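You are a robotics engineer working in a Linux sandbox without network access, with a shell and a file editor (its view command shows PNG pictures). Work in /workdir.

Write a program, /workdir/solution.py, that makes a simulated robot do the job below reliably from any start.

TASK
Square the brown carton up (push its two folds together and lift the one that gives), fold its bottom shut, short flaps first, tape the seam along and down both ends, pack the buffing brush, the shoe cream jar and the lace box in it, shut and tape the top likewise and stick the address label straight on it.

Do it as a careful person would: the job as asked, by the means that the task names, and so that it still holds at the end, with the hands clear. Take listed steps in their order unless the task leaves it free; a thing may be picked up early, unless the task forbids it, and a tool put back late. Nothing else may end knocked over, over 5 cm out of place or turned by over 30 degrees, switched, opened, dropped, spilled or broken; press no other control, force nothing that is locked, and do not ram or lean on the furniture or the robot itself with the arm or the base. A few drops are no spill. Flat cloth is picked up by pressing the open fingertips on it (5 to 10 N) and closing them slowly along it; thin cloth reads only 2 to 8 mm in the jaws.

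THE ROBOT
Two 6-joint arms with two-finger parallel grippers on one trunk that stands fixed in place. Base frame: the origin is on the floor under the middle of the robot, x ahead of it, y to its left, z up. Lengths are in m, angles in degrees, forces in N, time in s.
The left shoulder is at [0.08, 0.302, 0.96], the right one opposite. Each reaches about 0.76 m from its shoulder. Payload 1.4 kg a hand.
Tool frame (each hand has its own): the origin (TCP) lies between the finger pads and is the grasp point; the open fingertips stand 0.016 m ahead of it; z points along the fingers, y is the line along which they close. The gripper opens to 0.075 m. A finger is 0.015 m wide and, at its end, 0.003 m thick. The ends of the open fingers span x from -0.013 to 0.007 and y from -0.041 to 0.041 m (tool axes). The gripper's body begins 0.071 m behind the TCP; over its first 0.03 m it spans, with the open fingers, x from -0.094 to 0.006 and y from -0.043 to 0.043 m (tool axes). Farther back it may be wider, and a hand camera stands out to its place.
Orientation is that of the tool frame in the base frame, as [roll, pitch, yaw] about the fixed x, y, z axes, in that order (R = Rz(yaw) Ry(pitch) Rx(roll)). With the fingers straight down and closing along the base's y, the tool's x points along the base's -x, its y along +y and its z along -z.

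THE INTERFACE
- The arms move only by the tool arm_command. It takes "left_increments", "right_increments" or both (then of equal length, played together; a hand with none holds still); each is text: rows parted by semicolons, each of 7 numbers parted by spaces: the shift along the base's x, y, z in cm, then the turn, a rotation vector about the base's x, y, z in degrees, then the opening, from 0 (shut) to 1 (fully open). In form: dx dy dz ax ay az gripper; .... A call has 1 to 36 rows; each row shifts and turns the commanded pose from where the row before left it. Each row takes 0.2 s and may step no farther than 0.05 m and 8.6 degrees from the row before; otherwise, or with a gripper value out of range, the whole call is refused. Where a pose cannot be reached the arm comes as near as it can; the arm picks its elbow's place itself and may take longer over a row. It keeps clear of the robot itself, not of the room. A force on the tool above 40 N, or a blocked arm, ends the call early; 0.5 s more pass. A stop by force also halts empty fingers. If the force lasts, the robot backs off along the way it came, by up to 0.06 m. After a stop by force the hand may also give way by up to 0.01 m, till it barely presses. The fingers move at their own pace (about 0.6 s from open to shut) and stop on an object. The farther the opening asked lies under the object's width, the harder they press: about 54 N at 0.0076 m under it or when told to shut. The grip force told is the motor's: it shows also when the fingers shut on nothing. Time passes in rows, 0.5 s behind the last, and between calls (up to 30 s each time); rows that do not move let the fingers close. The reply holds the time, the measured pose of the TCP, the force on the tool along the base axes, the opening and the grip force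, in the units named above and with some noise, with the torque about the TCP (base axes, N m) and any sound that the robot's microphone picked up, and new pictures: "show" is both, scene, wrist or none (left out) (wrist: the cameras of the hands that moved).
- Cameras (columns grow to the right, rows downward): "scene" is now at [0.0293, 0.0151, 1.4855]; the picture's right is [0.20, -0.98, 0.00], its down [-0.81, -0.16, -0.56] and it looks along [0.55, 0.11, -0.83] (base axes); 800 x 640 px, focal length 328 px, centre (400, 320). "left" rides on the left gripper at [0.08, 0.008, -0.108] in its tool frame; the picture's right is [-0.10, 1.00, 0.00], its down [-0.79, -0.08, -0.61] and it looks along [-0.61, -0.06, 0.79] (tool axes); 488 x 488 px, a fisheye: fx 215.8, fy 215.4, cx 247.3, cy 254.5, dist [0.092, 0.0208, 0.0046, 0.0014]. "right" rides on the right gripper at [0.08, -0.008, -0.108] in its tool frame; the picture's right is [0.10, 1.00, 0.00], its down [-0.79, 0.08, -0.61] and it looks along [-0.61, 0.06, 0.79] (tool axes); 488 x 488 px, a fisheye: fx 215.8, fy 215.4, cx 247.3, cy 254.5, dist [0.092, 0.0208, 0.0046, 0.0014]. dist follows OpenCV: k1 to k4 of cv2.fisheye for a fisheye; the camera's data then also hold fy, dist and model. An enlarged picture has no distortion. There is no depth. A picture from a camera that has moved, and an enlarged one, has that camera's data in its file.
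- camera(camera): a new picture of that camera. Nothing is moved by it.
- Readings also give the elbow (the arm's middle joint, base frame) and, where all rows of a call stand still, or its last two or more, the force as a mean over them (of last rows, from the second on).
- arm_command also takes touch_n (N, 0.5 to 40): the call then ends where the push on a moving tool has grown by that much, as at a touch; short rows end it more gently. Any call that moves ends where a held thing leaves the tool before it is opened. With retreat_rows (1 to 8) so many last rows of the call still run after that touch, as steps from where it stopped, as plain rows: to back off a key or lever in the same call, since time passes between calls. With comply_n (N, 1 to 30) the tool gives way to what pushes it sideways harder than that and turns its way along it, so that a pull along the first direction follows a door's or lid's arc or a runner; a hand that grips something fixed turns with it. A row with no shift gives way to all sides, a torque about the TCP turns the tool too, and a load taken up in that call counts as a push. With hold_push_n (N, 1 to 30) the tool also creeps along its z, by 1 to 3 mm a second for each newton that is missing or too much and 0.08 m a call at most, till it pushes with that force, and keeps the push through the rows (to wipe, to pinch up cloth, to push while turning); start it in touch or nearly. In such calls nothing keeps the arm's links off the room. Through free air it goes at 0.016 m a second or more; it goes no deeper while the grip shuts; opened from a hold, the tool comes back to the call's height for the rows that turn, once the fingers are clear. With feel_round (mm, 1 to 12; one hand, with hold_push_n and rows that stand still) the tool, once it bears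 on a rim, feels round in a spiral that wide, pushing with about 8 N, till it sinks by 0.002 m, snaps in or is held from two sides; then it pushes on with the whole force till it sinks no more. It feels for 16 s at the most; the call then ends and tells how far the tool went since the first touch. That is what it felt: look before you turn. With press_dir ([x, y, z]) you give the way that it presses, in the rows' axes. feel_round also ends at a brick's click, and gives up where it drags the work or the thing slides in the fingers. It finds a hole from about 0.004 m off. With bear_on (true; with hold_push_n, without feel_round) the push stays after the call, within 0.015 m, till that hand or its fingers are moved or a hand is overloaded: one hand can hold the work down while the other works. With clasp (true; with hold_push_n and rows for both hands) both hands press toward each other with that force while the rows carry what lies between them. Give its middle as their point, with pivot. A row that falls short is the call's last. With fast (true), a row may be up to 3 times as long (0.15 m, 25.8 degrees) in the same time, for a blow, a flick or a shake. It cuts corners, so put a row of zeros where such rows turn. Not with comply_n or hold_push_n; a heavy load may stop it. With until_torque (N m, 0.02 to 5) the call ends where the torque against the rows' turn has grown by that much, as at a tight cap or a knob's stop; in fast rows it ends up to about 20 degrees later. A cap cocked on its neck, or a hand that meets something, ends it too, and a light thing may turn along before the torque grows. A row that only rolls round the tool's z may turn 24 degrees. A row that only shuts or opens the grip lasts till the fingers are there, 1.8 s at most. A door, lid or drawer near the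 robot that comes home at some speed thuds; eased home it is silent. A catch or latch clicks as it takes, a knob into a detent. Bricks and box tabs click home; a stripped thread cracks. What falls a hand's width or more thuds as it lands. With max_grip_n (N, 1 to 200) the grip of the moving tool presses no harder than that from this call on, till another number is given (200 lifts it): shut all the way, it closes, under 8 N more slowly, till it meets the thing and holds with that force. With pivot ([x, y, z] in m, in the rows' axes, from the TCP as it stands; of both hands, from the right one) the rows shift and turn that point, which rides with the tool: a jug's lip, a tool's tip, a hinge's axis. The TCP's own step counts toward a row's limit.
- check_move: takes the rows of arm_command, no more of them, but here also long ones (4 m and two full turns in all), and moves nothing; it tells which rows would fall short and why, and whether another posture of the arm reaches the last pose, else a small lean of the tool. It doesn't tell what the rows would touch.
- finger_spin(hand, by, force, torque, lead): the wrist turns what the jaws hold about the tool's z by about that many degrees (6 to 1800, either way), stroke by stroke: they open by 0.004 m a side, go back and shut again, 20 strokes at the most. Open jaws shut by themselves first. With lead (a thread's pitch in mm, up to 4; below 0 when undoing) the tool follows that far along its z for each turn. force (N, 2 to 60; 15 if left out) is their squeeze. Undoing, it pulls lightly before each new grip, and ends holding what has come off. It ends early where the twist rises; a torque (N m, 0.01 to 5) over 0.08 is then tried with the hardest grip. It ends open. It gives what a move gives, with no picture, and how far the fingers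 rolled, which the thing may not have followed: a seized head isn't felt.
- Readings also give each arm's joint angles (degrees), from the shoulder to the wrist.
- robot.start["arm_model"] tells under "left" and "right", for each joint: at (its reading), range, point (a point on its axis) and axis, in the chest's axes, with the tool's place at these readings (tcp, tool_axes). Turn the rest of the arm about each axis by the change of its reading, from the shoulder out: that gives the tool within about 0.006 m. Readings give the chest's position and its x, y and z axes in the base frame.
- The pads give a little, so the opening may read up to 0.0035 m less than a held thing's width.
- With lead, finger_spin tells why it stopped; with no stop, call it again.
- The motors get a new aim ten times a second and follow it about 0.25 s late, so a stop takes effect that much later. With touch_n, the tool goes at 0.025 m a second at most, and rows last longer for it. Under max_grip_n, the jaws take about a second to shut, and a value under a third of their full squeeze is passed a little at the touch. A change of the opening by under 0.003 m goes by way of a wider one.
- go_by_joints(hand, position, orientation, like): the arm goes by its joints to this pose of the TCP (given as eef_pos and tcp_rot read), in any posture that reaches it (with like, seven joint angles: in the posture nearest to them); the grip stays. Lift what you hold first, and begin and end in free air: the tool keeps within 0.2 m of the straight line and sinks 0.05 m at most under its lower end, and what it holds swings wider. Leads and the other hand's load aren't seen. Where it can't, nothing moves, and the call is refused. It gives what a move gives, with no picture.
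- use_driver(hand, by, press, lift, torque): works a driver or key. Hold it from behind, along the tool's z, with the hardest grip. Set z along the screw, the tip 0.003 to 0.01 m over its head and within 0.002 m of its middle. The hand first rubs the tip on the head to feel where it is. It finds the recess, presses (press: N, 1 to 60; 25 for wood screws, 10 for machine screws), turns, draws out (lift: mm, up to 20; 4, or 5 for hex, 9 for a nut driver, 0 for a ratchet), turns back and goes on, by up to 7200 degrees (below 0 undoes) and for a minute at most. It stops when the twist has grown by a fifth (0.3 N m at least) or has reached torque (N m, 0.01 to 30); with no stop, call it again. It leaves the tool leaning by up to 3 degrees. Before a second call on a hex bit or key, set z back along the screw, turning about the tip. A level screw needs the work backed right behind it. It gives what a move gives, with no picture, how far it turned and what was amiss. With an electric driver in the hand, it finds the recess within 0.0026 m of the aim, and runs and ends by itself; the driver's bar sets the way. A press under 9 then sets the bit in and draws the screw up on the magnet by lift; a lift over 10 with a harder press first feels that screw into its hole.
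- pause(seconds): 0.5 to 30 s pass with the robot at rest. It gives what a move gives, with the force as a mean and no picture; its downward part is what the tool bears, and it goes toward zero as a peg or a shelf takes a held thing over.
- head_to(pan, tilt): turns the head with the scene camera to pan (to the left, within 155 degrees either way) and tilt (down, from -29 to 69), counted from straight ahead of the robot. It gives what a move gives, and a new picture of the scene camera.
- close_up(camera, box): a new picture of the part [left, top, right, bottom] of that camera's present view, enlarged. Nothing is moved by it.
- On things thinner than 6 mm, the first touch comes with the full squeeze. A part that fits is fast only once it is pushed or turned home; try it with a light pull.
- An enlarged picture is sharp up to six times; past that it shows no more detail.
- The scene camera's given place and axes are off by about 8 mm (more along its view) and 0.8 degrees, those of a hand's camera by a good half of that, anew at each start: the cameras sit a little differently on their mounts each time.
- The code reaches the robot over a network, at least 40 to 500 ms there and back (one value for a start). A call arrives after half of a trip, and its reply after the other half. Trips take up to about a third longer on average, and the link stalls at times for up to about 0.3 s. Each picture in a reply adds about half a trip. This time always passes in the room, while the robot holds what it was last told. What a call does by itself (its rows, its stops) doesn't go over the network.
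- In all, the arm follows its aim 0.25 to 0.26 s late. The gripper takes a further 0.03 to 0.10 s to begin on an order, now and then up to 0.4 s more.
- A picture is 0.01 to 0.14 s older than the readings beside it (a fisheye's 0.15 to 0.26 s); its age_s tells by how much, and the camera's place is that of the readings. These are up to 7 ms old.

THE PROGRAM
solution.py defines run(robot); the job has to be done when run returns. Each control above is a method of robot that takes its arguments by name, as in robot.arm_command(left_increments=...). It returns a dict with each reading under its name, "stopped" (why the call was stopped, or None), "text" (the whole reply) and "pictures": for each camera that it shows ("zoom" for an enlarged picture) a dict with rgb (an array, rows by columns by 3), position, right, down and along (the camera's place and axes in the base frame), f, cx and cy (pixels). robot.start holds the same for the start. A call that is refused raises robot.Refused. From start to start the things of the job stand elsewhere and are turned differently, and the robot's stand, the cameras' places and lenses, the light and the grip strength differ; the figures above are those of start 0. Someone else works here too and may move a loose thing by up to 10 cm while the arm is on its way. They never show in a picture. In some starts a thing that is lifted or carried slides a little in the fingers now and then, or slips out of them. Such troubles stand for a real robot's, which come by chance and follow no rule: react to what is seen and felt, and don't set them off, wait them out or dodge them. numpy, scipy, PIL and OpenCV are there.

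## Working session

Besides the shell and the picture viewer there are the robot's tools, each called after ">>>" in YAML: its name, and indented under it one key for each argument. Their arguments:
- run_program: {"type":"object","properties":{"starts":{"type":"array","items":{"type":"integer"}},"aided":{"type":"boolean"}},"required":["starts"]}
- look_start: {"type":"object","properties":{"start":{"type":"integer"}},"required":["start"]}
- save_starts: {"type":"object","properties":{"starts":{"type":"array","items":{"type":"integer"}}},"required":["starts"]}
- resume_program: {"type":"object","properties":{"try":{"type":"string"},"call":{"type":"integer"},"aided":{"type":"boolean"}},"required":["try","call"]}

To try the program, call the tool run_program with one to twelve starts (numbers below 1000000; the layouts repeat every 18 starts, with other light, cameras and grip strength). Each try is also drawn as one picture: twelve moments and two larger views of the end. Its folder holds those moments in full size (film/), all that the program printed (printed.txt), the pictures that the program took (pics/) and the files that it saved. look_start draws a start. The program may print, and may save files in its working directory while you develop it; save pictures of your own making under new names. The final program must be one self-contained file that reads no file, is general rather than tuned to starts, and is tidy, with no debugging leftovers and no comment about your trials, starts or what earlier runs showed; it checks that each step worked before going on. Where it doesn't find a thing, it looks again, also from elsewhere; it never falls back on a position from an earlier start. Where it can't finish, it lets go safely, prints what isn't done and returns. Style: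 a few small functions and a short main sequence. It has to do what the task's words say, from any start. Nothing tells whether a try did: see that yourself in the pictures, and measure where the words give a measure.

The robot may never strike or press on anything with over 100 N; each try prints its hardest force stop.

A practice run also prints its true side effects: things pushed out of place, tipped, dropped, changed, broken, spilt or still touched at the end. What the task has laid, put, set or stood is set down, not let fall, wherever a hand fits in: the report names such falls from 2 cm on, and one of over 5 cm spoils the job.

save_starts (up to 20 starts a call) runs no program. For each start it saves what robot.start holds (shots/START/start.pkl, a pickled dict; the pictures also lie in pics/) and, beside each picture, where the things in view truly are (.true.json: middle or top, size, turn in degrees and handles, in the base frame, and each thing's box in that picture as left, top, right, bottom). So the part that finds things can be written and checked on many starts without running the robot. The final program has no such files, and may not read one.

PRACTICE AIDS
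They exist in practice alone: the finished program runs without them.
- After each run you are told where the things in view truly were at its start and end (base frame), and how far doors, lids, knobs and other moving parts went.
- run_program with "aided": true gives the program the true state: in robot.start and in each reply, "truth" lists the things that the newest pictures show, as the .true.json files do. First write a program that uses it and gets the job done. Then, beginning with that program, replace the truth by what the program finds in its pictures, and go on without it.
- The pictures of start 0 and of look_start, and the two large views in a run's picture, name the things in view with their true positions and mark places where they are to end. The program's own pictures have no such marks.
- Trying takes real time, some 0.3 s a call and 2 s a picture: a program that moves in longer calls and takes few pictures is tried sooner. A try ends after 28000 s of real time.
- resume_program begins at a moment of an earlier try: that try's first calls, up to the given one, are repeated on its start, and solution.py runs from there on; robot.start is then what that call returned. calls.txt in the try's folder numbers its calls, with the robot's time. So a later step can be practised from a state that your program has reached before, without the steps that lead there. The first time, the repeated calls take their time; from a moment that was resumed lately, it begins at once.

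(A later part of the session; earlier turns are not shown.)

```bash
cd /workdir && cat src/50_carton.py src/70_main.py
```

```text
# ---------------------------------------------------------------- squaring up and turning over

WALL_RISE = 0.15        # from the hinge of the flat carton's right wall to its fold
AIRBORNE = 0.03         # how high the carton is lifted while it is tipped
LEAVING = (1, 0.004, 0.013), (1, 0.04, 0.035)       # how far up and out the hands go after a tip


def see_flat(job):
    """The flat carton's place, with its printed panel on the right."""
    flat = job.find(FLAT)
    view = job.sight(flat.at(), 0.25).view
    band = np.array([*product(np.linspace(-0.012, 0.012, 7), np.linspace(0.06, 0.16, 40), [0.012])])

    def ink(side):
        pixels = view.project(flat.placed(band * (1, side, 1)))
        u, v = np.int32(np.clip(pixels, 0, vec(*view.size) - 1)).T
        return np.subtract(*np.percentile(view.rgb[v, u, 0], (60, 10)))

    return flat._replace(yaw=wrap(flat.yaw + 180 * (ink(1) > ink(-1))))


def drag_flat(job):
    """Brings the flat carton to its spot, in strokes of both hands."""
    bot, goal = job.bot, job.flat_spot
    for _ in range(12):
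        flat = see_flat(job)
        if flat.near(goal, 0.012, 4):
            return flat
        turn, move = np.clip(goal.yaw - flat.yaw, -25, 25), goal.at() - flat.at()
        middle = Place(min(flat.x, 0.47), flat.y, -turn / 2, 0.012)

        def pose(hand, t, up, press=0, pull=0):
            lever = middle.at(y=0.1 * SIDE[hand]) - flat.at()
            path = [flat.at() + move * s + rot(Z, turn * s) @ lever for s in (0, t, 1)]
            return to(path[1] + Z * up, rot(Z, turn * (t - 0.5)) @ aim(-90 * SIDE[hand], 70), 1,
                      pull * unit(path[2] - path[0]) - Z * press, at=TIP)

        bot.travel(*(pose(hand, 0, 0.07) for hand in SIDE))
        bot.together(pose, (0, 0.01))
        bot.settle()
        bot.together(pose, (0, 0), (0, 0, 4), (0.1, 0, 4, 1.5), (1, 0, 4, 1.5), (1, 0), speed=0.06,
                     spin=20)
        bot.together(pose, (1, 0.07))
        bot.travel(READY, READY)
    raise Failed('the flat carton cannot be brought to its spot')


def lifting(carton, p, push=None):
    """The right hand's outer fingertip at p."""
    return to(p, carton.axes @ rot(X, 20) @ DOWN, 1, push, at=TIP, finger=-1)


def take_folds(bot, carton, angle, height):
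    """Sets a finger against each outer fold of the carton, whose right wall has risen so far.

    A flat carton gives easily only if the right fingertip is at the height of its upper layer.
    """
    left, right, along = bot.left, bot.right, carton.axes[:, 1]
    out = 0.122 + 0.075 * cos(angle) + 0.0036 * sin(angle)
    held = carton.at(-0.01, out)
    lifted = carton.at(-0.01, -out, max(WALL_RISE * sin(angle) - 0.008, 0))
    bot.travel(to(held + Z * 0.1, carton.axes @ HOLDING_FOLD, 0, at=TIP),
               lifting(carton, lifted + Z * 0.07))
    bot.go(to(held + Z * 0.025), to(lifted + Z * 0.02))
    bot.settle()
    bot.go(to(held - Z * 0.005), to(lifted - Z * 0.012 * (angle == 0)), speed=0.04)
    require(left.now()[2] < TABLE + 0.012, 'the left hand does not get down beside the carton')
    lifted[2] = right.now()[2] + height * (angle == 0)
    bot.go(to(left.now(), push=-Z * 6), to(lifted), speed=0.05)
    for _ in range(3):
        bot.settle('right', tries=3, within=0.0008)
        bot.go(right=to(lifted + along * 0.05), speed=0.03)
        if angle or norm(left.now() - right.now()) > 0.36:
            return
        lifted[2] -= 0.0015
        bot.go(right=[to(lifted + Z * 0.005), to(lifted - Z * 0.002), to(lifted)], speed=0.05)
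    raise Failed('the fingers do not catch the folds')


def crack(bot, along):
    """Pushes the two folds together and lifts the right one. Tells whether it gives."""
    left, right, start, spans = bot.left, bot.right, bot.right.now(), []
    for force, rise in (14, 0), (14, 0.055), (24, 0), (24, 0.03):
        bot.go(to(left.now(), push=-Z * 6 - along * 0.75 * force),
               to(right.now() + (Z + 0.15 * along) * rise, push=along * force), speed=0.03)
        spans.append(norm(left.now() - right.now()))
        if spans[-1] < spans[0] - 0.004:
            return spans[-1] > 0.32         # any less, and the finger has slipped off
    bot.go(to(push=-Z * 6 - along * 6), to(start, push=along * 8), speed=0.05)
    return False


def swing(bot, carton):
    """Raises the lifted wall upright, and well beyond so that it stays."""
    left, right, along = bot.left, bot.right, carton.axes[:, 1]
    start = np.degrees(np.arcsin(min((right.now()[2] - TABLE - 0.0045) / WALL_RISE, 1)))

    def out(angle):
        return sin(angle) * Z - cos(angle) * along

    def arc(angle):
        inwards = np.interp(angle, (27, 40, 55, 70, 90), (14, 8, 6, 4, 2))
        return lifting(carton, hinge + WALL_RISE * out(angle),
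                       3 * out(angle + 90) - inwards * out(angle))

    hinge = right.now() - WALL_RISE * out(start)
    bot.go(to(push=-Z * 6 - along * 8), arc(start), speed=0.05)
    bot.go(to(push=-Z * 6 - along * 4), [arc(angle) for angle in np.linspace(start, 90, 7)[1:]],
           speed=0.06)
    bot.go(right=to(right.p - Z * 0.024, push=along * 1.5 - Z * 4), speed=0.04)
    bot.go([to(left.now() + along * 0.02 + Z * 0.06, push=FREE),
            to(left.now() + along * 0.1 + Z * 0.19)], speed=0.1)
    way = (105, 0), (120, 0), (130, 0.025), (145, 0.06), (130, 0.06), (115, 0.06), (100, 0.06)
    beyond = [to(right.now() + WALL_RISE * (out(angle) - Z) - along * back, push=-Z * 3)
              for angle, back in way]
    bot.go(right=beyond[:4], speed=0.06)
    bot.pause(6)
    bot.go(right=beyond[4:], speed=0.06)
    bot.go(right=to(right.p + Z * 0.05 - along * 0.03, push=FREE), speed=0.06)
    bot.go(right=to(right.p - along * 0.1))


def square_up(job):
    bot = job.bot
    bot.travel(READY, READY)
    angle = 90 + job.see_carton()[1][0] if job.carton else 0
    if angle < 10:
        angle, job.carton = 0, drag_flat(job)
    take_folds(bot, job.carton, angle, job.fold_height)
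    if angle < 20 and not crack(bot, job.carton.axes[:, 1]):
        job.fold_height += 0.0015
        raise Failed('the carton does not open')
    swing(bot, job.carton)
    bot.travel(READY, READY)
    job.carton = Place(*job.carton.at(y=0.05 * cos(angle))[:2], job.carton.yaw)
    require(abs(job.see_carton()[1][0]) < 14, 'the carton does not stay square')
    del job.places[FLAT]


def tipping(job, goal):
    """The least room for the hands when they tip the carton to the goal, and their poses.

    The lower fingertips press harder, so that the carton's weight helps to turn it.
    """
    start, turns = job.carton._replace(z=0), job.turns

    def pose(hand, t, up=0, out=0, clasp=0, down=0, style=None):
        s, place, angle = SIDE[hand], start.towards(goal, t), 90 * (turns + t)
        dip, inwards = style or best[hand][1]
        R, z = place.axes @ rot(Y, 90 * t), rot(Z, -s * inwards) @ X
        tool, lower = R @ rot(Y, dip) @ frame(z, np.cross(z, s * Z)), Y * s * 0.014
        height = abs(cos(angle)) * HALF_WIDTH + max(sin(angle) * OPEN_END, -sin(angle) * SHUT_END)
        p = place.at(z=height + up) + R @ vec(-0.01 * turns, s * (HALF_LENGTH + 0.003 + out), 0)
        return to(p + tool @ lower, tool, 0.9, -s * clasp * R[:, 1] - Z * down, at=TIP + lower)

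    marks = (0, 0.04, 0.05), (0,), (0.4, AIRBORNE), (0.7, AIRBORNE), (1, AIRBORNE), *LEAVING
    best = {hand: max((job.ease(hand, [pose(hand, *mark, style=style) for mark in marks]), style)
                      for style in product(range(15, 55, 5), (35, 45, 55))) for hand in SIDE}
    return min(best.values())[0], pose, goal


def easiest_tipping(job, spot):
    goals = (spot._replace(y=spot.y + aside, yaw=spot.yaw + turn)
             for aside, turn in product((0, 0.015, -0.012), (0, -4)))
    return max((tipping(job, goal) for goal in goals), key=lambda t: min(t[0], 7))


def see_tipped(job, goal):
    """Finds out if the carton has turned: only when it lies is its top all bare, lit card."""
    sight, top = job.sight(goal.at(z=0.09), 0.2), [goal.placed(block(0.18, 0.16, 0.17, 0.17))]
    lies = sight.share('lit', top) > 0.82 * sight.share('carton', top)
    if lies == job.turns % 2:
        job.turns, job.folds = job.turns + 1, [0, 0, 0, 0]
    job.carton = goal._replace(z=HINGES[job.turns])
    job.see_carton()


def tip_over(job, turns):
    """Clasps the carton by its ends and tips it away from the robot by a quarter turn."""
    bot, spot = job.bot, job.packing_spot if turns == 3 else job.turning_spot
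    job.see_carton()
    if job.turns == turns:
        return
    ease, pose, goal = easiest_tipping(job, spot)
    if ease < 5 and not job.carton.near(job.turning_spot, 0.012, 3):
        slide(job, job.turning_spot)
        ease, pose, goal = easiest_tipping(job, spot)
    bot.travel(*(pose(hand, 0, 0.04, 0.05) for hand in SIDE))
    bot.together(pose, (0, 0, 0.025))
    bot.settle()
    bot.together(pose, (0,), (0, 0, 0, 10), speed=0.04)
    require(abs(norm(bot.left.now() - bot.right.now()) - 2 * HALF_LENGTH) < 0.028,
            'the hands do not have the carton between them')
    with tolerance(job):
        bot.together(pose, *((t, AIRBORNE, 0, 10) for t in np.linspace(0, 1, 10)), speed=0.1,
                     spin=30)
        bot.together(pose, (1, -0.003, 0, 10), (1, -0.003, 0, 10, 2), speed=0.04)
        bot.together(pose, (1,), *LEAVING, speed=0.06)
        bot.travel(READY, READY)
    see_tipped(job, goal)
    require(job.turns == turns, 'the carton has not turned')


def slide(job, goal):
    """Clasps the lying or shut carton by its ends and slides it to the goal."""
    bot = job.bot
    job.see_carton()
    start, goal = job.carton, goal._replace(z=job.carton.z)
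    x, z, dips = (-0.015, -0.05, (30, 45, 60)) if job.turns % 2 else (0, 0.07, (30, 42))

    def pose(hand, t, out=0, clasp=0, back=0, style=None):
        s, place = SIDE[hand], start.towards(goal, t)
        inwards, dip = style or styles[hand]
        R = place.axes @ aim(-s * inwards, dip)
        return to(place.at(x, s * (HALF_LENGTH + out), z) - R[:, 2] * back, R, 0,
                  -s * clasp * place.axes[:, 1], at=TIP)

    marks = (0, 0.025, 0, 0.08), (0, 0.025), (0.5,), (1, 0.02), (1, 0.02, 0, 0.08)
    styles = {hand: max(product((60, 50, 70, 40, 30), dips), key=lambda style: min(15, job.ease(
        hand, [pose(hand, *mark, style=style) for mark in marks]))) for hand in SIDE}
    bot.together(pose, *marks[:2])
    bot.settle()
    bot.together(pose, (0,), (0, 0, 5), speed=0.04)
    bot.together(pose, *((t, 0, 5) for t in np.linspace(0, 1, 5)), speed=0.08, spin=20)
    job.carton = goal
    bot.together(pose, (1,), (1, 0.02), (1, 0.02, 0, 0.08), speed=0.1)
    bot.travel(READY, READY)
    job.see_carton()
    require(job.carton.near(goal, 0.03, 10), 'the carton has not come along')


# ---------------------------------------------------------------- folding the flaps

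TAPING_SPOT = Place(0.45, -0.11, 42)
RIGHT_AWAY = vec(0.35, -0.33, 1)
NEAR, FAR = -1, 1


def on_short_flap(lid, hand, fold, press=0, down=0, off=0, radius=0.052):
    """The hand's shut fingertips on the short flap of its side, which is folded in so far."""
    s = SIDE[hand]
    up, out = vec(0, -s * sin(fold), cos(fold)), vec(0, s * cos(fold), sin(fold))
    dip = np.interp(fold, (0, 60, 120), (35, 55, 72))
    return to(lid.placed(vec(0, s * SHORT_HINGE, -0.004) + up * radius + out * (0.005 + off)),
              lid.axes @ aim(-90 * s, dip), 0, -press * lid.axes @ out - Z * down, at=TIP)


def on_long_flap(lid, flap, fold, radius, along, off=0):
    on_face = vec(flap * (0.004 + off), along, radius)
    return lid.placed(X * flap * LONG_HINGE + rot(Y, -flap * fold) @ on_face)


def pinching(lid, hand, flap, fold=0, back=0, grip=None, push=FREE):
    """The hand's fingers either side of a long flap, near the end on that hand's side."""
    R = lid.axes @ rot(Y, -flap * fold) @ aim(-90 * SIDE[hand], 47)
    p = on_long_flap(lid, flap, fold, 0.058, 0.068 * SIDE[hand], -0.004)
    return to(p - R[:, 2] * back, R, grip, push, at=TCP)


def crease_short_flap(job, hand):
    """Folds a short flap in for the first time, while the other hand backs the carton."""
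    job.see_carton()
    bot, lid, s = job.bot, job.carton, SIDE[hand]

    def pose(who, fold, press=0, down=0, off=0):
        if who == hand:
            return on_short_flap(lid, hand, fold, press, down, off)
        return to(lid.at(0, -s * (SHORT_HINGE + 0.004 + off), -0.03), lid.axes @ aim(90 * s, 48), 0,
                  s * press * max(cos(fold), 0) * lid.axes[:, 1], at=TIP)

    bot.together(pose, (0, 0, 0, 0.04), (0, 0, 0, 0.012), spin=70)
    bot.settle()
    bot.together(pose, (0,), (5, 5.5, 2), (15, 5.5, 2), (30, 3, 2.5), (45, 2, 2), (60, 1, 2),
                 (75, 0, 2), (90, 0, 2), (100, 0, 2), speed=0.05)
    require(norm(bot.arms[hand].lag()) < 0.025, f'the {hand} short flap does not fold')
    bot.together(pose, (90,), (70,), (50,), (30, 0, 0, 0.04), speed=0.12)
    job.folds[2 + (s > 0)] = 60


def set_short_flap(job, hand):
    """Bends a short flap deep into the carton and holds it there, so that it then stays level."""
    job.see_carton()
    bot, lid, helper = job.bot, job.carton, OTHER[hand]
    outwards = SIDE[hand] * lid.axes[:, 1]

    def pose(who, fold, press=0, radius=0.052, off=0):
        if who == hand:
            return on_short_flap(lid, hand, fold, press, 0, off, radius)
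        return pinching(lid, helper, NEAR, push=outwards * press * cos(fold) - Z * 2)

    bot.go(**{hand: [pose(hand, 30, off=0.06), pose(hand, 45, off=0.01)],
              helper: [pinching(lid, helper, NEAR, 0, 0.08, 0.45), pinching(lid, helper, NEAR)]},
           spin=70)
    bot.settle()
    bot.move(helper, to(grip=0))
    bot.together(pose, (60, 1), (75, 2), (90, 2), (105, 2), (120, 2), (132, 2, 0.055),
                 (141, 3, 0.057), speed=0.05)
    require(norm(bot.arms[hand].lag()) < 0.025, f'the {hand} short flap does not bend in')
    bot.pause(25)
    bot.together(pose, (130,), (110,), (90,), (60,), (40, 0, 0.052, 0.04), speed=0.12)
    bot.move(helper, to(grip=0.45, push=FREE))
    bot.move(helper, pinching(lid, helper, NEAR, 0, 0.09))
    job.folds[2 + (hand == 'left')] = 85


def take_long_flap(job, flap):
    bot, lid, fold = job.bot, job.carton, job.folds[flap == FAR]
    bot.go([pinching(lid, 'left', flap, fold, 0.08, 0.45), pinching(lid, 'left', flap, fold)],
           spin=70)
    bot.settle('left')
    bot.go(to(grip=0))


def crease_long_flap(job, flap, down):
    """Bends the long flap that the left hand pinches inwards, and lets it go."""
    bot, lid = job.bot, job.carton
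    bot.go([pinching(lid, 'left', flap, fold, push=-Z * down) for fold in (0, 15, 30, 42)], spin=20)
    bot.go(pinching(lid, 'left', flap, 21), spin=30)
    bot.go(to(grip=0.4))
    bot.go(pinching(lid, 'left', flap, 21, 0.08), speed=0.1)
    job.folds[flap == FAR] = 19
    job.see_carton()


def bring_to_taping(job):
    """Draws the carton by its near long flap to where it is taped, and creases that flap."""
    bot = job.bot
    job.see_carton()
    start, goal = job.carton, TAPING_SPOT._replace(z=job.carton.z)
    bot.go(right=to(RIGHT_AWAY, aim(20, 60), 0, at=TIP), spin=70)
    take_long_flap(job, NEAR)
    bot.go([pinching(start.towards(goal, t), 'left', NEAR) for t in (0.33, 0.66, 1)], speed=0.08,
           spin=20)
    bot.settle('left')
    job.carton = goal
    crease_long_flap(job, NEAR, 7)
    require(job.carton.near(goal, 0.025, 10), 'the carton has not come along')


def shut_long_flaps(job):
    """Presses both long flaps down; the left hand then keeps them shut."""
    bot, folds, fresh = job.bot, (30, 45, 60, 75, 90), job.folds[1] == 0

    def need(fold):
        return np.interp(fold, (18, 45, 60, 90), (0, 5, 6.3, 8)) * (1 if fresh else fold / 90)

    def pressing(fold, press=0, off=0, back=0):
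        lid = job.carton
        return to(on_long_flap(lid, NEAR, fold, 0.058, -0.08 - back, off), lid.axes @ aim(0, 55), 0,
                  lid.axes @ rot(Y, fold) @ X * press, at=TIP)

    def hooking(fold, press=0, off=0, along=0.045):
        lid = job.carton
        return to(on_long_flap(lid, FAR, fold, 0.06, along, off), lid.axes @ aim(-90, 52), 0.44,
                  -lid.axes @ rot(Y, -fold) @ X * press, at=TIP, finger=1)

    job.see_carton()
    if fresh:
        take_long_flap(job, FAR)
    elif not job.carton.near(TAPING_SPOT, 0.03, 10):
        slide(job, TAPING_SPOT)
    bot.go(right=[to(RIGHT_AWAY, aim(20, 60), 0, at=TIP), pressing(15, 0, 0.04, 0.08),
                  pressing(15, 0, 0.012)], spin=70)
    bot.settle('right')
    backing = [to(push=-job.carton.axes[:, 0] * 0.7 * need(fold) * cos(fold)) for fold in folds]
    job.folds[0] = 90
    bot.go(backing if fresh else None,
           [*(pressing(fold, need(fold)) for fold in folds), pressing(90, 11)], speed=0.05)
    require(job.carton.own(bot.right.now())[2] < 0.02, 'the near long flap does not shut')
    if fresh:
        crease_long_flap(job, FAR, 4)
    bot.go([hooking(15, 0, 0.012, 0.15), hooking(15, 0, 0.012)], spin=70)
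    bot.settle('left')
    job.folds = [90] * 4
    bot.go([hooking(fold, need(fold)) for fold in folds], speed=0.05)
    bot.go(to(at=TIP, push=-Z * 14))
    require(job.carton.own(bot.left.now())[2] < 0.02, 'the far long flap does not shut')
    bot.go(right=[pressing(90), pressing(90, 0, 0.08), to(RIGHT_AWAY, DOWN, 1, at=TCP)], spin=70)


# ---------------------------------------------------------------- the whole job

def park_gun(job):
    move_gun(job, job.gun_stand)


def straighten(job):
    slide(job, job.turning_spot)


def put_gun_back(job):
    home = job.homes[GUN]
    slide(job, job.turning_spot._replace(y=max(job.turning_spot.y, home.y + 0.24)))
    move_gun(job, home)


def shutting(end):
    """The steps that fold and tape one end of the carton."""
    return [*((f'fold the {hand} short flap of the {end}', step, hand)
              for step in (crease_short_flap, set_short_flap) for hand in SIDE),
            (f'fold the long flaps of the {end}', bring_to_taping),
            (f'tape the {end}', seal)]


STEPS = [('look over the table', survey),
         ('make room on the right', make_room, JAR),
         ('lay the tape gun ready', park_gun),
         *(('make room on the left', make_room, thing) for thing in (BRUSH, LACES)),
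         ('square the carton up', square_up),
         ('stand it bottom up', tip_over, 1),
         *shutting('bottom'),
         ('turn it straight', straighten),
         ('lay it on its side', tip_over, 2),
         ('stand it upright', tip_over, 3),
         *((f'pack the {thing.name}', pack, thing) for thing in (BRUSH, JAR, LACES)),
         *shutting('top'),
         ('stick the label on', label),
         ('put the tape gun back', put_gun_back)]


def back_off(job, hand):
    """Takes the push off a hand, frees it of what it pinches or has lost, and draws it back."""
    bot, arm = job.bot, job.bot.arms[hand]
    arm.use(TCP)
    arm.rest()
    lost(job, hand)
    if hand not in job.held:
        bot.move(hand, to(grip=max(arm.grip, 0.4)), max_grip_n=200)
    bot.move(hand, to(np.minimum(arm.p - arm.R[:, 2] * 0.04 + Z * 0.02, 1)), speed=0.08)
    if hand not in job.held:
        arm.reset()


def set_back(job, hand):
    if hand in job.held:
        thing, grasp = job.held[hand]
        job.bot.travel(**{hand: holding(grasp, job.places[thing], HOVER)})
        put(job, hand, job.places[thing])


def retire(job, hand):
    job.bot.travel(**{hand: READY})
    job.bot.arms[hand].reset()


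def let_go(job):
    """Brings the hands clear and empty from wherever a step has broken off."""
    for move, hand in product((back_off, set_back, retire), ('right', 'left')):
        with suppress(Failed, job.bot.robot.Refused):
            move(job, hand)


@contextmanager
def tolerance(job):
    """Ends what is being done at a failure, with the hands let go."""
    try:
        yield
    except (Failed, job.bot.robot.Refused) as failure:
        print(f'Trouble: {failure}.')
        let_go(job)


def carry_out(job, step, *details):
    """Tries a step a few times. Tells whether it worked."""
    for _ in range(4):
        with tolerance(job):
            step(job, *details)
            return True
    return False


def run(robot):
    job = Job(robot)
    for number, (_, *step) in enumerate(STEPS):
        if not carry_out(job, *step):
            print('Not done:', '; '.join(dict.fromkeys(name for name, *_ in STEPS[number:])))
            return
    print('The carton is packed, taped and labelled.')
```

```bash
cd /workdir && cat src/00_geometry.py src/10_arms.py
```

```text
"""Squares up, tapes, packs and labels a shipping carton with two arms.

Lengths are in m, angles in degrees and forces in N, all in the base frame unless said otherwise.
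"""
from collections import namedtuple
from contextlib import contextmanager, suppress
from dataclasses import dataclass
from itertools import product

import cv2
import numpy as np
from scipy.optimize import least_squares
from scipy.spatial.transform import Rotation

X, Y, Z = np.eye(3)
TABLE = 0.74
SIDE = {'left': 1, 'right': -1}
OTHER = {'left': 'right', 'right': 'left'}


class Failed(Exception):
    """A step did not have the effect that it should have."""


def require(condition, complaint):
    if not condition:
        raise Failed(complaint)


# ---------------------------------------------------------------- geometry

def vec(*values):
    return np.array(values, float)


def norm(v):
    return np.linalg.norm(v, axis=-1)


def unit(v):
    return v / norm(v)


def sin(degrees):
    return np.sin(np.radians(degrees))


def cos(degrees):
    return np.cos(np.radians(degrees))


def bearing(v):
    return np.degrees(np.arctan2(v[1], v[0]))


def wrap(degrees, period=360):
    return (degrees + period / 2) % period - period / 2


def mix(a, b, t):
    return a + (b - a) * t


def skew(v):
    return np.array([[0, -v[2], v[1]], [v[2], 0, -v[0]], [-v[1], v[0], 0]])


def rot(axis, degrees):
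    """The rotation about a unit axis."""
    K = skew(axis)
    return np.eye(3) + sin(degrees) * K + (1 - cos(degrees)) * K @ K


def from_rotvec(degrees):
    return Rotation.from_rotvec(degrees, degrees=True).as_matrix()


def turn_between(start, end):
    return Rotation.from_matrix(end @ start.T).as_rotvec(degrees=True)


def frame(z, x):
    """The axes with this z and with x as near the given one as can be."""
    z = unit(z)
    x = unit(x - z * (x @ z))
    return np.column_stack([x, skew(z) @ x, z])


def aim(azimuth, dip, roll=0):
    """Tool axes that point to the azimuth and dip below level, the camera underneath at roll 0."""
    return rot(Z, azimuth) @ rot(Y, dip) @ rot(X, roll) @ frame(X, -Z)


DOWN = aim(0, 90)


# ---------------------------------------------------------------- the arms

LIMITS = np.array([[-148, 173], [-88, 118], [2, 175], [-88, 88], [2, 178], [-118, 118]], float)
STIFFNESS = vec(80, 80, 80, 10, 10, 10)             # of the motors, N m / rad
FLEX = vec(0, 0.05, 0.05, 0.6, 1.3, 1.3)            # give that the motors don't see, degrees / N m
MOST_GIVE = 0.108, 0.46                             # in a push: m at the tool, rad at a joint
FRICTION = vec(0.25, 0.55, 0.6, 0.45, 0.4, 0.33)    # how far a moving joint trails its aim
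TCP, TIP = np.zeros(3), vec(-0.003, 0, 0.016)       # points in the tool frame
CAMERA, CHEST_CORNER = vec(0.08, 0, -0.108), vec(0.19, 0, 0.865)
OPENING = 0.075
READY = vec(-7, 3, 104, 73, 90, 0)                  # joint angles: over the table's near edge
ASIDE = vec(-78, 10, 96, 74, 90, 0)                 # joint angles: out of the head camera's view


def chain(hand, q):
    """Points on the six joints, their axes, and the tool's place and axes at the angles q."""
    s = SIDE[hand]
    out = vec(cos(q[0]), -s * sin(q[0]), 0)
    side = vec(-out[1], out[0], 0)

    def leaning(degrees):
        return sin(degrees) * out + cos(degrees) * Z

    shoulder = vec(0.06, 0.3 * s, 0.96) + 0.02 * out
    elbow = shoulder + 0.264 * leaning(q[1])
    wrist = elbow + 0.245 * leaning(q[1] + q[2]) + 0.06 * leaning(q[1] + q[2] - 90)
    ahead, under = leaning(sum(q[1:4])), leaning(sum(q[1:4]) + 90)
    knuckle = wrist + 0.074 * ahead
    z = sin(q[4]) * ahead - s * cos(q[4]) * side
    R = frame(z, rot(z, -s * q[5]) @ under)
    points = np.array([shoulder - 0.02 * out, shoulder, elbow, wrist, knuckle, knuckle])
    axes = np.array([-s * Z, side, side, side, -s * under, -s * z])
    return points, axes, knuckle + R @ vec(0.044, 0, 0.1663), R


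def tool_pose(hand, q):
    return chain(hand, q)[2:]


def jacobian(hand, q, at):
    """How far the tool's point `at` moves for each radian of each joint."""
    points, axes, p, R = chain(hand, q)
    return np.cross(axes, p + R @ at - points).T


def joints_for(hand, p, R):
    """The joint angles for a tool pose, or None if it is too far."""
    s = SIDE[hand]
    w = p - R @ vec(0.044, 0, 0.1663) - vec(0.06, 0.3 * s, 0.96)
    out = unit(vec(w[0], w[1], 0))
    z = R[:, 2]
    dip = bearing((z @ out, -z[2]))
    swing = np.degrees(np.arcsin(np.clip(z @ vec(-out[1], out[0], 0), -1, 1)))
    r, h = w @ out - 0.02 - 0.074 * cos(dip), w[2] + 0.074 * sin(dip)
    upper, lower = 0.264, np.hypot(0.245, 0.06)
    c = (r * r + h * h - upper ** 2 - lower ** 2) / (2 * upper * lower)
    if abs(c) > 1:
        return None
    bend = np.degrees(np.arccos(c))
    shoulder = bearing((h, r)) - bearing((upper + lower * c, lower * sin(bend)))
    elbow = bend + bearing((0.245, 0.06))
    under = -sin(dip) * out - cos(dip) * Z
    roll = bearing((under @ R[:, 0], -under @ R[:, 1]))
    return vec(-s * bearing(w), shoulder, elbow, dip - shoulder - elbow + 90, 90 + s * swing,
               -s * roll)


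def margin(hand, p, R, error=0):
    """The least room at a tool pose: for the joints in degrees, for the camera in 2 mm."""
    q = joints_for(hand, p, R)
    if q is None:
        return -99
    camera = p + R @ CAMERA
    x, _, z = camera - CHEST_CORNER
    gap = min(max(x, z), norm(camera - (0.08, 0.3 * SIDE[hand], 0.96)) - 0.095)
    return min(*(q - error - LIMITS[:, 0]), *(LIMITS[:, 1] - q + error), q[2] - 22, 500 * gap)


def hand_balls(hand, p, R, grip):
    """Rows of x, y, z and radius that together fill a hand and its forearm."""
    half = grip * OPENING / 2
    balls = [(x, s * (half + y), z, r) for s in (1, -1) for x, y, z, r in (
        (-0.003, 0.002, 0.01, 0.006), (-0.03, 0.008, -0.025, 0.012),
        (-0.075, 0.016, -0.058, 0.014), (-0.006, 0.016, -0.058, 0.014))]
    balls += [(x, y, -0.086, 0.017) for x in (-0.08, -0.044, -0.008) for y in (-0.028, 0.028)]
    balls += [(-0.044, 0, -0.125, 0.035), (-0.044, 0, -0.166, 0.045), (*CAMERA, 0.02)]
    balls = np.array(balls)
    balls[:, :3] = p + balls[:, :3] @ R.T
    (_, _, elbow, wrist, knuckle, _), axes = chain(hand, joints_for(hand, p, R))[:2]
    motor = knuckle + 0.08 * SIDE[hand] * axes[4]
    return np.vstack([balls, (*motor, 0.045), (*wrist, 0.045), (*mix(wrist, elbow, 0.3), 0.04)])


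def distance(points, place, blocks):
    """How far each point is from blocks that stand at a place; below zero inside of them."""
    own = place.own(points)
    beyond = np.array([np.maximum(b.min(0) - own, own - b.max(0)) for b in blocks])
    return (norm(np.maximum(beyond, 0)) + np.minimum(beyond.max(-1), 0)).min(0)


def clearance(balls, places):
    """The least gap between balls and the things that stand at these places."""
    return min(((distance(balls[:, :3], place, thing.bulk) - balls[:, 3]).min()
                for thing, place in places.items()), default=1)


def to(p=None, R=None, grip=None, push=None, at=None, finger=None):
    """A waypoint: the tool's point `at` (on one finger, if named) goes to p and pushes so hard.

    Whatever is left out stays as it was.
    """
    given = dict(p=p, R=R, grip=grip, push=push, at=at, finger=finger)
    return {key: value for key, value in given.items() if value is not None}


class Arm:
    """One soft arm: where it truly is, and what to tell it so that it gets and pushes somewhere."""

    def __init__(self, hand, reply):
        self.hand = hand
        self.error = np.zeros(9)            # of the readings: six joint angles and a shift
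        self.bend = np.zeros(6)
        self.at, self.finger, self.load = TCP, 0, None
        self.grip = 0 if reply[hand + '_grip_force'] > 5 else reply[hand + '_finger_gap'] / OPENING
        self.read(reply)
        self.reset()

    def read(self, reply):
        turned = Rotation.from_euler('xyz', reply[self.hand + '_tcp_rot'], degrees=True)
        self.reading = np.array(reply[self.hand + '_eef_pos']), turned.as_matrix()
        q = joints_for(self.hand, *self.reading)
        self.read_q = np.delete(reply[self.hand + '_joint angles'], 2) if q is None else q
        self.true_q = self.read_q + self.error[:6] + self.bend
        self.true_p, self.true_R = self.pose(self.true_q)
        self.gap = reply[self.hand + '_finger_gap']

    def pose(self, q):
        p, R = tool_pose(self.hand, q)
        return p + self.error[6:], R

    def rest(self):
        """Takes the place where the arm is as its aim."""
        self.p, self.R, self.q = self.now(), self.true_R, self.true_q
        self.push, self.bias, self.way = np.zeros(3), np.zeros(6), np.zeros(6)

    def reset(self):
        """Takes the place where the arm is as its last command, too."""
        self.told = self.reading
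        self.rest()

    def point(self):
        return self.at + Y * self.finger * self.grip * OPENING / 2

    def now(self):
        return self.true_p + self.true_R @ self.point()

    def lag(self):
        return self.p - self.now()

    def use(self, at=None, finger=None):
        """Makes another point of the tool the one that is steered."""
        old = self.point()
        if at is not None:
            self.at, self.finger = at, 0
        if finger is not None:
            self.finger = finger
        self.p = self.p + self.R @ (self.point() - old)

    def solve(self, p, R):
        q = joints_for(self.hand, p - R @ self.point() - self.error[6:], R)
        require(q is not None, f'the {self.hand} arm cannot reach so far')
        return q

    def stiffness(self):
        J = jacobian(self.hand, self.q, self.point())
        return np.linalg.inv(J @ (J / STIFFNESS).T)

    def command(self):
        """The pose and opening to ask for, allowing for friction, load and the push."""
        q = self.solve(self.p, self.R)
        self.way = np.where(abs(q - self.q) > 0.03, np.sign(q - self.q), self.way)
        self.q = q
        torque = jacobian(self.hand, q, self.point()).T @ self.push
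        give = torque / STIFFNESS
        gives = vec(norm(jacobian(self.hand, q, TCP) @ give), abs(give).max())
        torque /= max(1, *gives / MOST_GIVE)
        if self.load is not None:
            weight, centre = self.load
            torque += jacobian(self.hand, q, centre)[2] * weight
        self.bend = -FLEX * torque
        asked = (q - self.error[:6] - self.bend + self.bias + self.way * FRICTION
                 + np.degrees(torque / STIFFNESS))
        asked = np.clip(asked, LIMITS[:, 0] + 0.3, LIMITS[:, 1] - 0.3)
        return (*tool_pose(self.hand, asked), min(self.grip, 1))

    def correct(self, joints=6):
        """Shifts the command by what the first so many joints have fallen short."""
        short = (self.q - self.true_q) * (np.arange(6) < joints)
        reverses = (abs(short) > 0.12) & (short * self.way < 0)
        self.bias = self.bias + 0.8 * short + 0.6 * reverses * self.way * FRICTION
        self.way = np.where(reverses, -self.way, self.way)
        return self.command()


class Bot:
    """Both arms and the cameras."""

    def __init__(self, robot, places):
        self.robot, self.places = robot, places
        self.reply = robot.pause(seconds=0.5)
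        self.arms = {hand: Arm(hand, self.reply) for hand in SIDE}
        self.left, self.right = self.arms.values()
        self.mounts = {camera: np.zeros(6) for camera in ('scene', *SIDE)}
        self.overview = None

    def go(self, left=None, right=None, speed=0.2, spin=50, **options):
        """Takes one or both hands through a waypoint or a list of them, in step."""
        paths = {hand: [path] if isinstance(path, dict) else path
                 for hand, path in zip(SIDE, (left, right)) if path is not None}
        rows = {hand: [] for hand in paths}
        for i in range(max(map(len, paths.values()))):
            legs = {hand: self.leg(hand, path[i] if i < len(path) else {})
                    for hand, path in paths.items()}
            count = max(max(norm(new.p - old.p) / (0.2 * speed),
                            norm(turn_between(old.R, new.R)) / (0.2 * spin),
                            norm(new.push - old.push) / 3,
                            6 * abs((new.grip - old.grip) * self.arms[hand].finger))
                        for hand, (old, new) in legs.items())
            for t, hand in product(np.linspace(0, 1, int(count) + 2)[1:], legs):
                arm, (old, new) = self.arms[hand], legs[hand]
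                arm.R = from_rotvec(turn_between(old.R, new.R) * t) @ old.R
                arm.p, arm.grip = mix(old.p, new.p, t), mix(old.grip, new.grip, t)
                arm.push = mix(old.push, new.push, t)
                rows[hand].append(arm.command())
        self.send(rows, **options)

    def leg(self, hand, waypoint):
        arm = self.arms[hand]
        arm.use(waypoint.get('at'), waypoint.get('finger'))
        old = Aim(arm.p, arm.R, arm.grip, arm.push)
        return old, old._replace(**{key: waypoint[key] for key in Aim._fields if key in waypoint})

    def move(self, hand, *path, **options):
        self.go(**{hand: list(path)}, **options)

    def together(self, pose, *steps, **options):
        """Takes both hands through the waypoints that pose(hand, *step) gives."""
        self.go(*([pose(hand, *step) for step in steps] for hand in SIDE), **options)

    def travel(self, left=None, right=None):
        """Takes free hands to a waypoint, or to joint angles, by turning each joint evenly."""
        legs = {}
        for arm, goal in zip(self.arms.values(), (left, right)):
            if isinstance(goal, dict):
                arm.use(goal.get('at'), goal.get('finger'))
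                arm.grip = goal.get('grip', arm.grip)
                goal = arm.solve(goal['p'], goal['R'])
            if goal is not None:
                legs[arm] = arm.q, goal
        count = int(max(abs(end - start).max() for start, end in legs.values()) / 11) + 2
        rows = {arm.hand: [] for arm in legs}
        for arm, (start, end) in legs.items():
            for p, arm.R in self.hopping(arm, np.linspace(start, end, count)):
                arm.p, arm.push = p + arm.R @ arm.point(), FREE
                rows[arm.hand].append(arm.command())
        self.send(rows)

    def hopping(self, arm, postures):
        """The tool's poses after the first, raised where the arm would come too near a thing."""
        poses = [arm.pose(q) for q in postures]
        balls = [hand_balls(arm.hand, *tool_pose(arm.hand, q), arm.grip) for q in postures]
        gaps = [clearance(some, self.places) for some in balls]
        enough = min(0.02, gaps[0], gaps[-1])
        rises = vec(*(next((up for up in np.arange(0, 0.07, 0.01) if gap >= enough
                            or clearance(some + (0, 0, up, 0), self.places) >= enough), 0)
                      for some, gap in zip(balls, gaps)))
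        steps = np.arange(len(poses))
        rises = (rises - 0.015 * abs(steps - steps[:, None])).max(1)
        return [(p + Z * rise, R) for (p, R), rise in zip(poses, rises)][1:] + poses[-1:]

    def settle(self, *hands, tries=1, within=0.0012):
        """Brings hands nearer to their aims, unless something seems to hold them up."""
        for _ in range(tries):
            rows = {hand: [self.arms[hand].correct()] for hand in hands or SIDE
                    if within < norm(self.arms[hand].lag()) < 0.018}
            if rows:
                self.send(rows)

    def send(self, rows, **options):
        lines = {hand: [] for hand in rows}
        for commands in zip(*rows.values()):
            steps = [np.r_[100 * (p - self.arms[hand].told[0]),
                           turn_between(self.arms[hand].told[1], R)]
                     for hand, (p, R, _) in zip(rows, commands)]
            parts = 1 + int(max(max(norm(step[:3]) / 4.9, norm(step[3:]) / 8.5) for step in steps))
            for hand, step, (p, R, grip) in zip(rows, steps, commands):
                lines[hand] += [' '.join(f'{x:.4f}' for x in (*step / parts, grip))] * parts
                self.arms[hand].told = p, R
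        for i in range(0, len(lines[hand]), 36):
            texts = {hand + '_increments': ';'.join(lines[hand][i:i + 36]) for hand in lines}
            self.take(self.robot.arm_command(**texts, **options))

    def take(self, reply):
        self.reply = reply
        for arm in self.arms.values():
            arm.read(reply)
        if reply['stopped'] or 'out of reach' in reply['text']:
            for arm in self.arms.values():
                arm.reset()
            raise Failed(reply['stopped'] or 'a pose was out of reach')

    def pause(self, seconds):
        self.take(self.robot.pause(seconds=seconds))

    def heard(self, sound):
        lines = self.reply['text'].split('\n')
        return any(line.startswith('heard') and sound in line for line in lines)

    def view(self, picture, camera):
        if camera == 'scene':
            return View(picture).mounted(self.mounts[camera])
        arm = self.arms[camera]
        view = View(picture).carried(arm.reading, (arm.true_p, arm.true_R))
        return view.mounted(self.mounts[camera])

    def look(self, point, radius):
        """An enlarged picture of a place, from the head."""
        width, height = self.overview.size
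        half = np.clip(self.overview.f * radius / norm(point - self.overview.position), 54, 300)
        half = vec(half * width / height, half)
        middle = np.clip(self.overview.project(point), half, vec(width, height) - half)
        box = [int(x) for x in (*(middle - half), *(middle + half))]
        return self.view(self.robot.close_up(camera='scene', box=box)['pictures']['zoom'], 'scene')

    def look_from(self, hand):
        return self.view(self.robot.camera(camera=hand)['pictures'][hand], hand)


Aim = namedtuple('Aim', 'p R grip push')
FREE = np.zeros(3)
```

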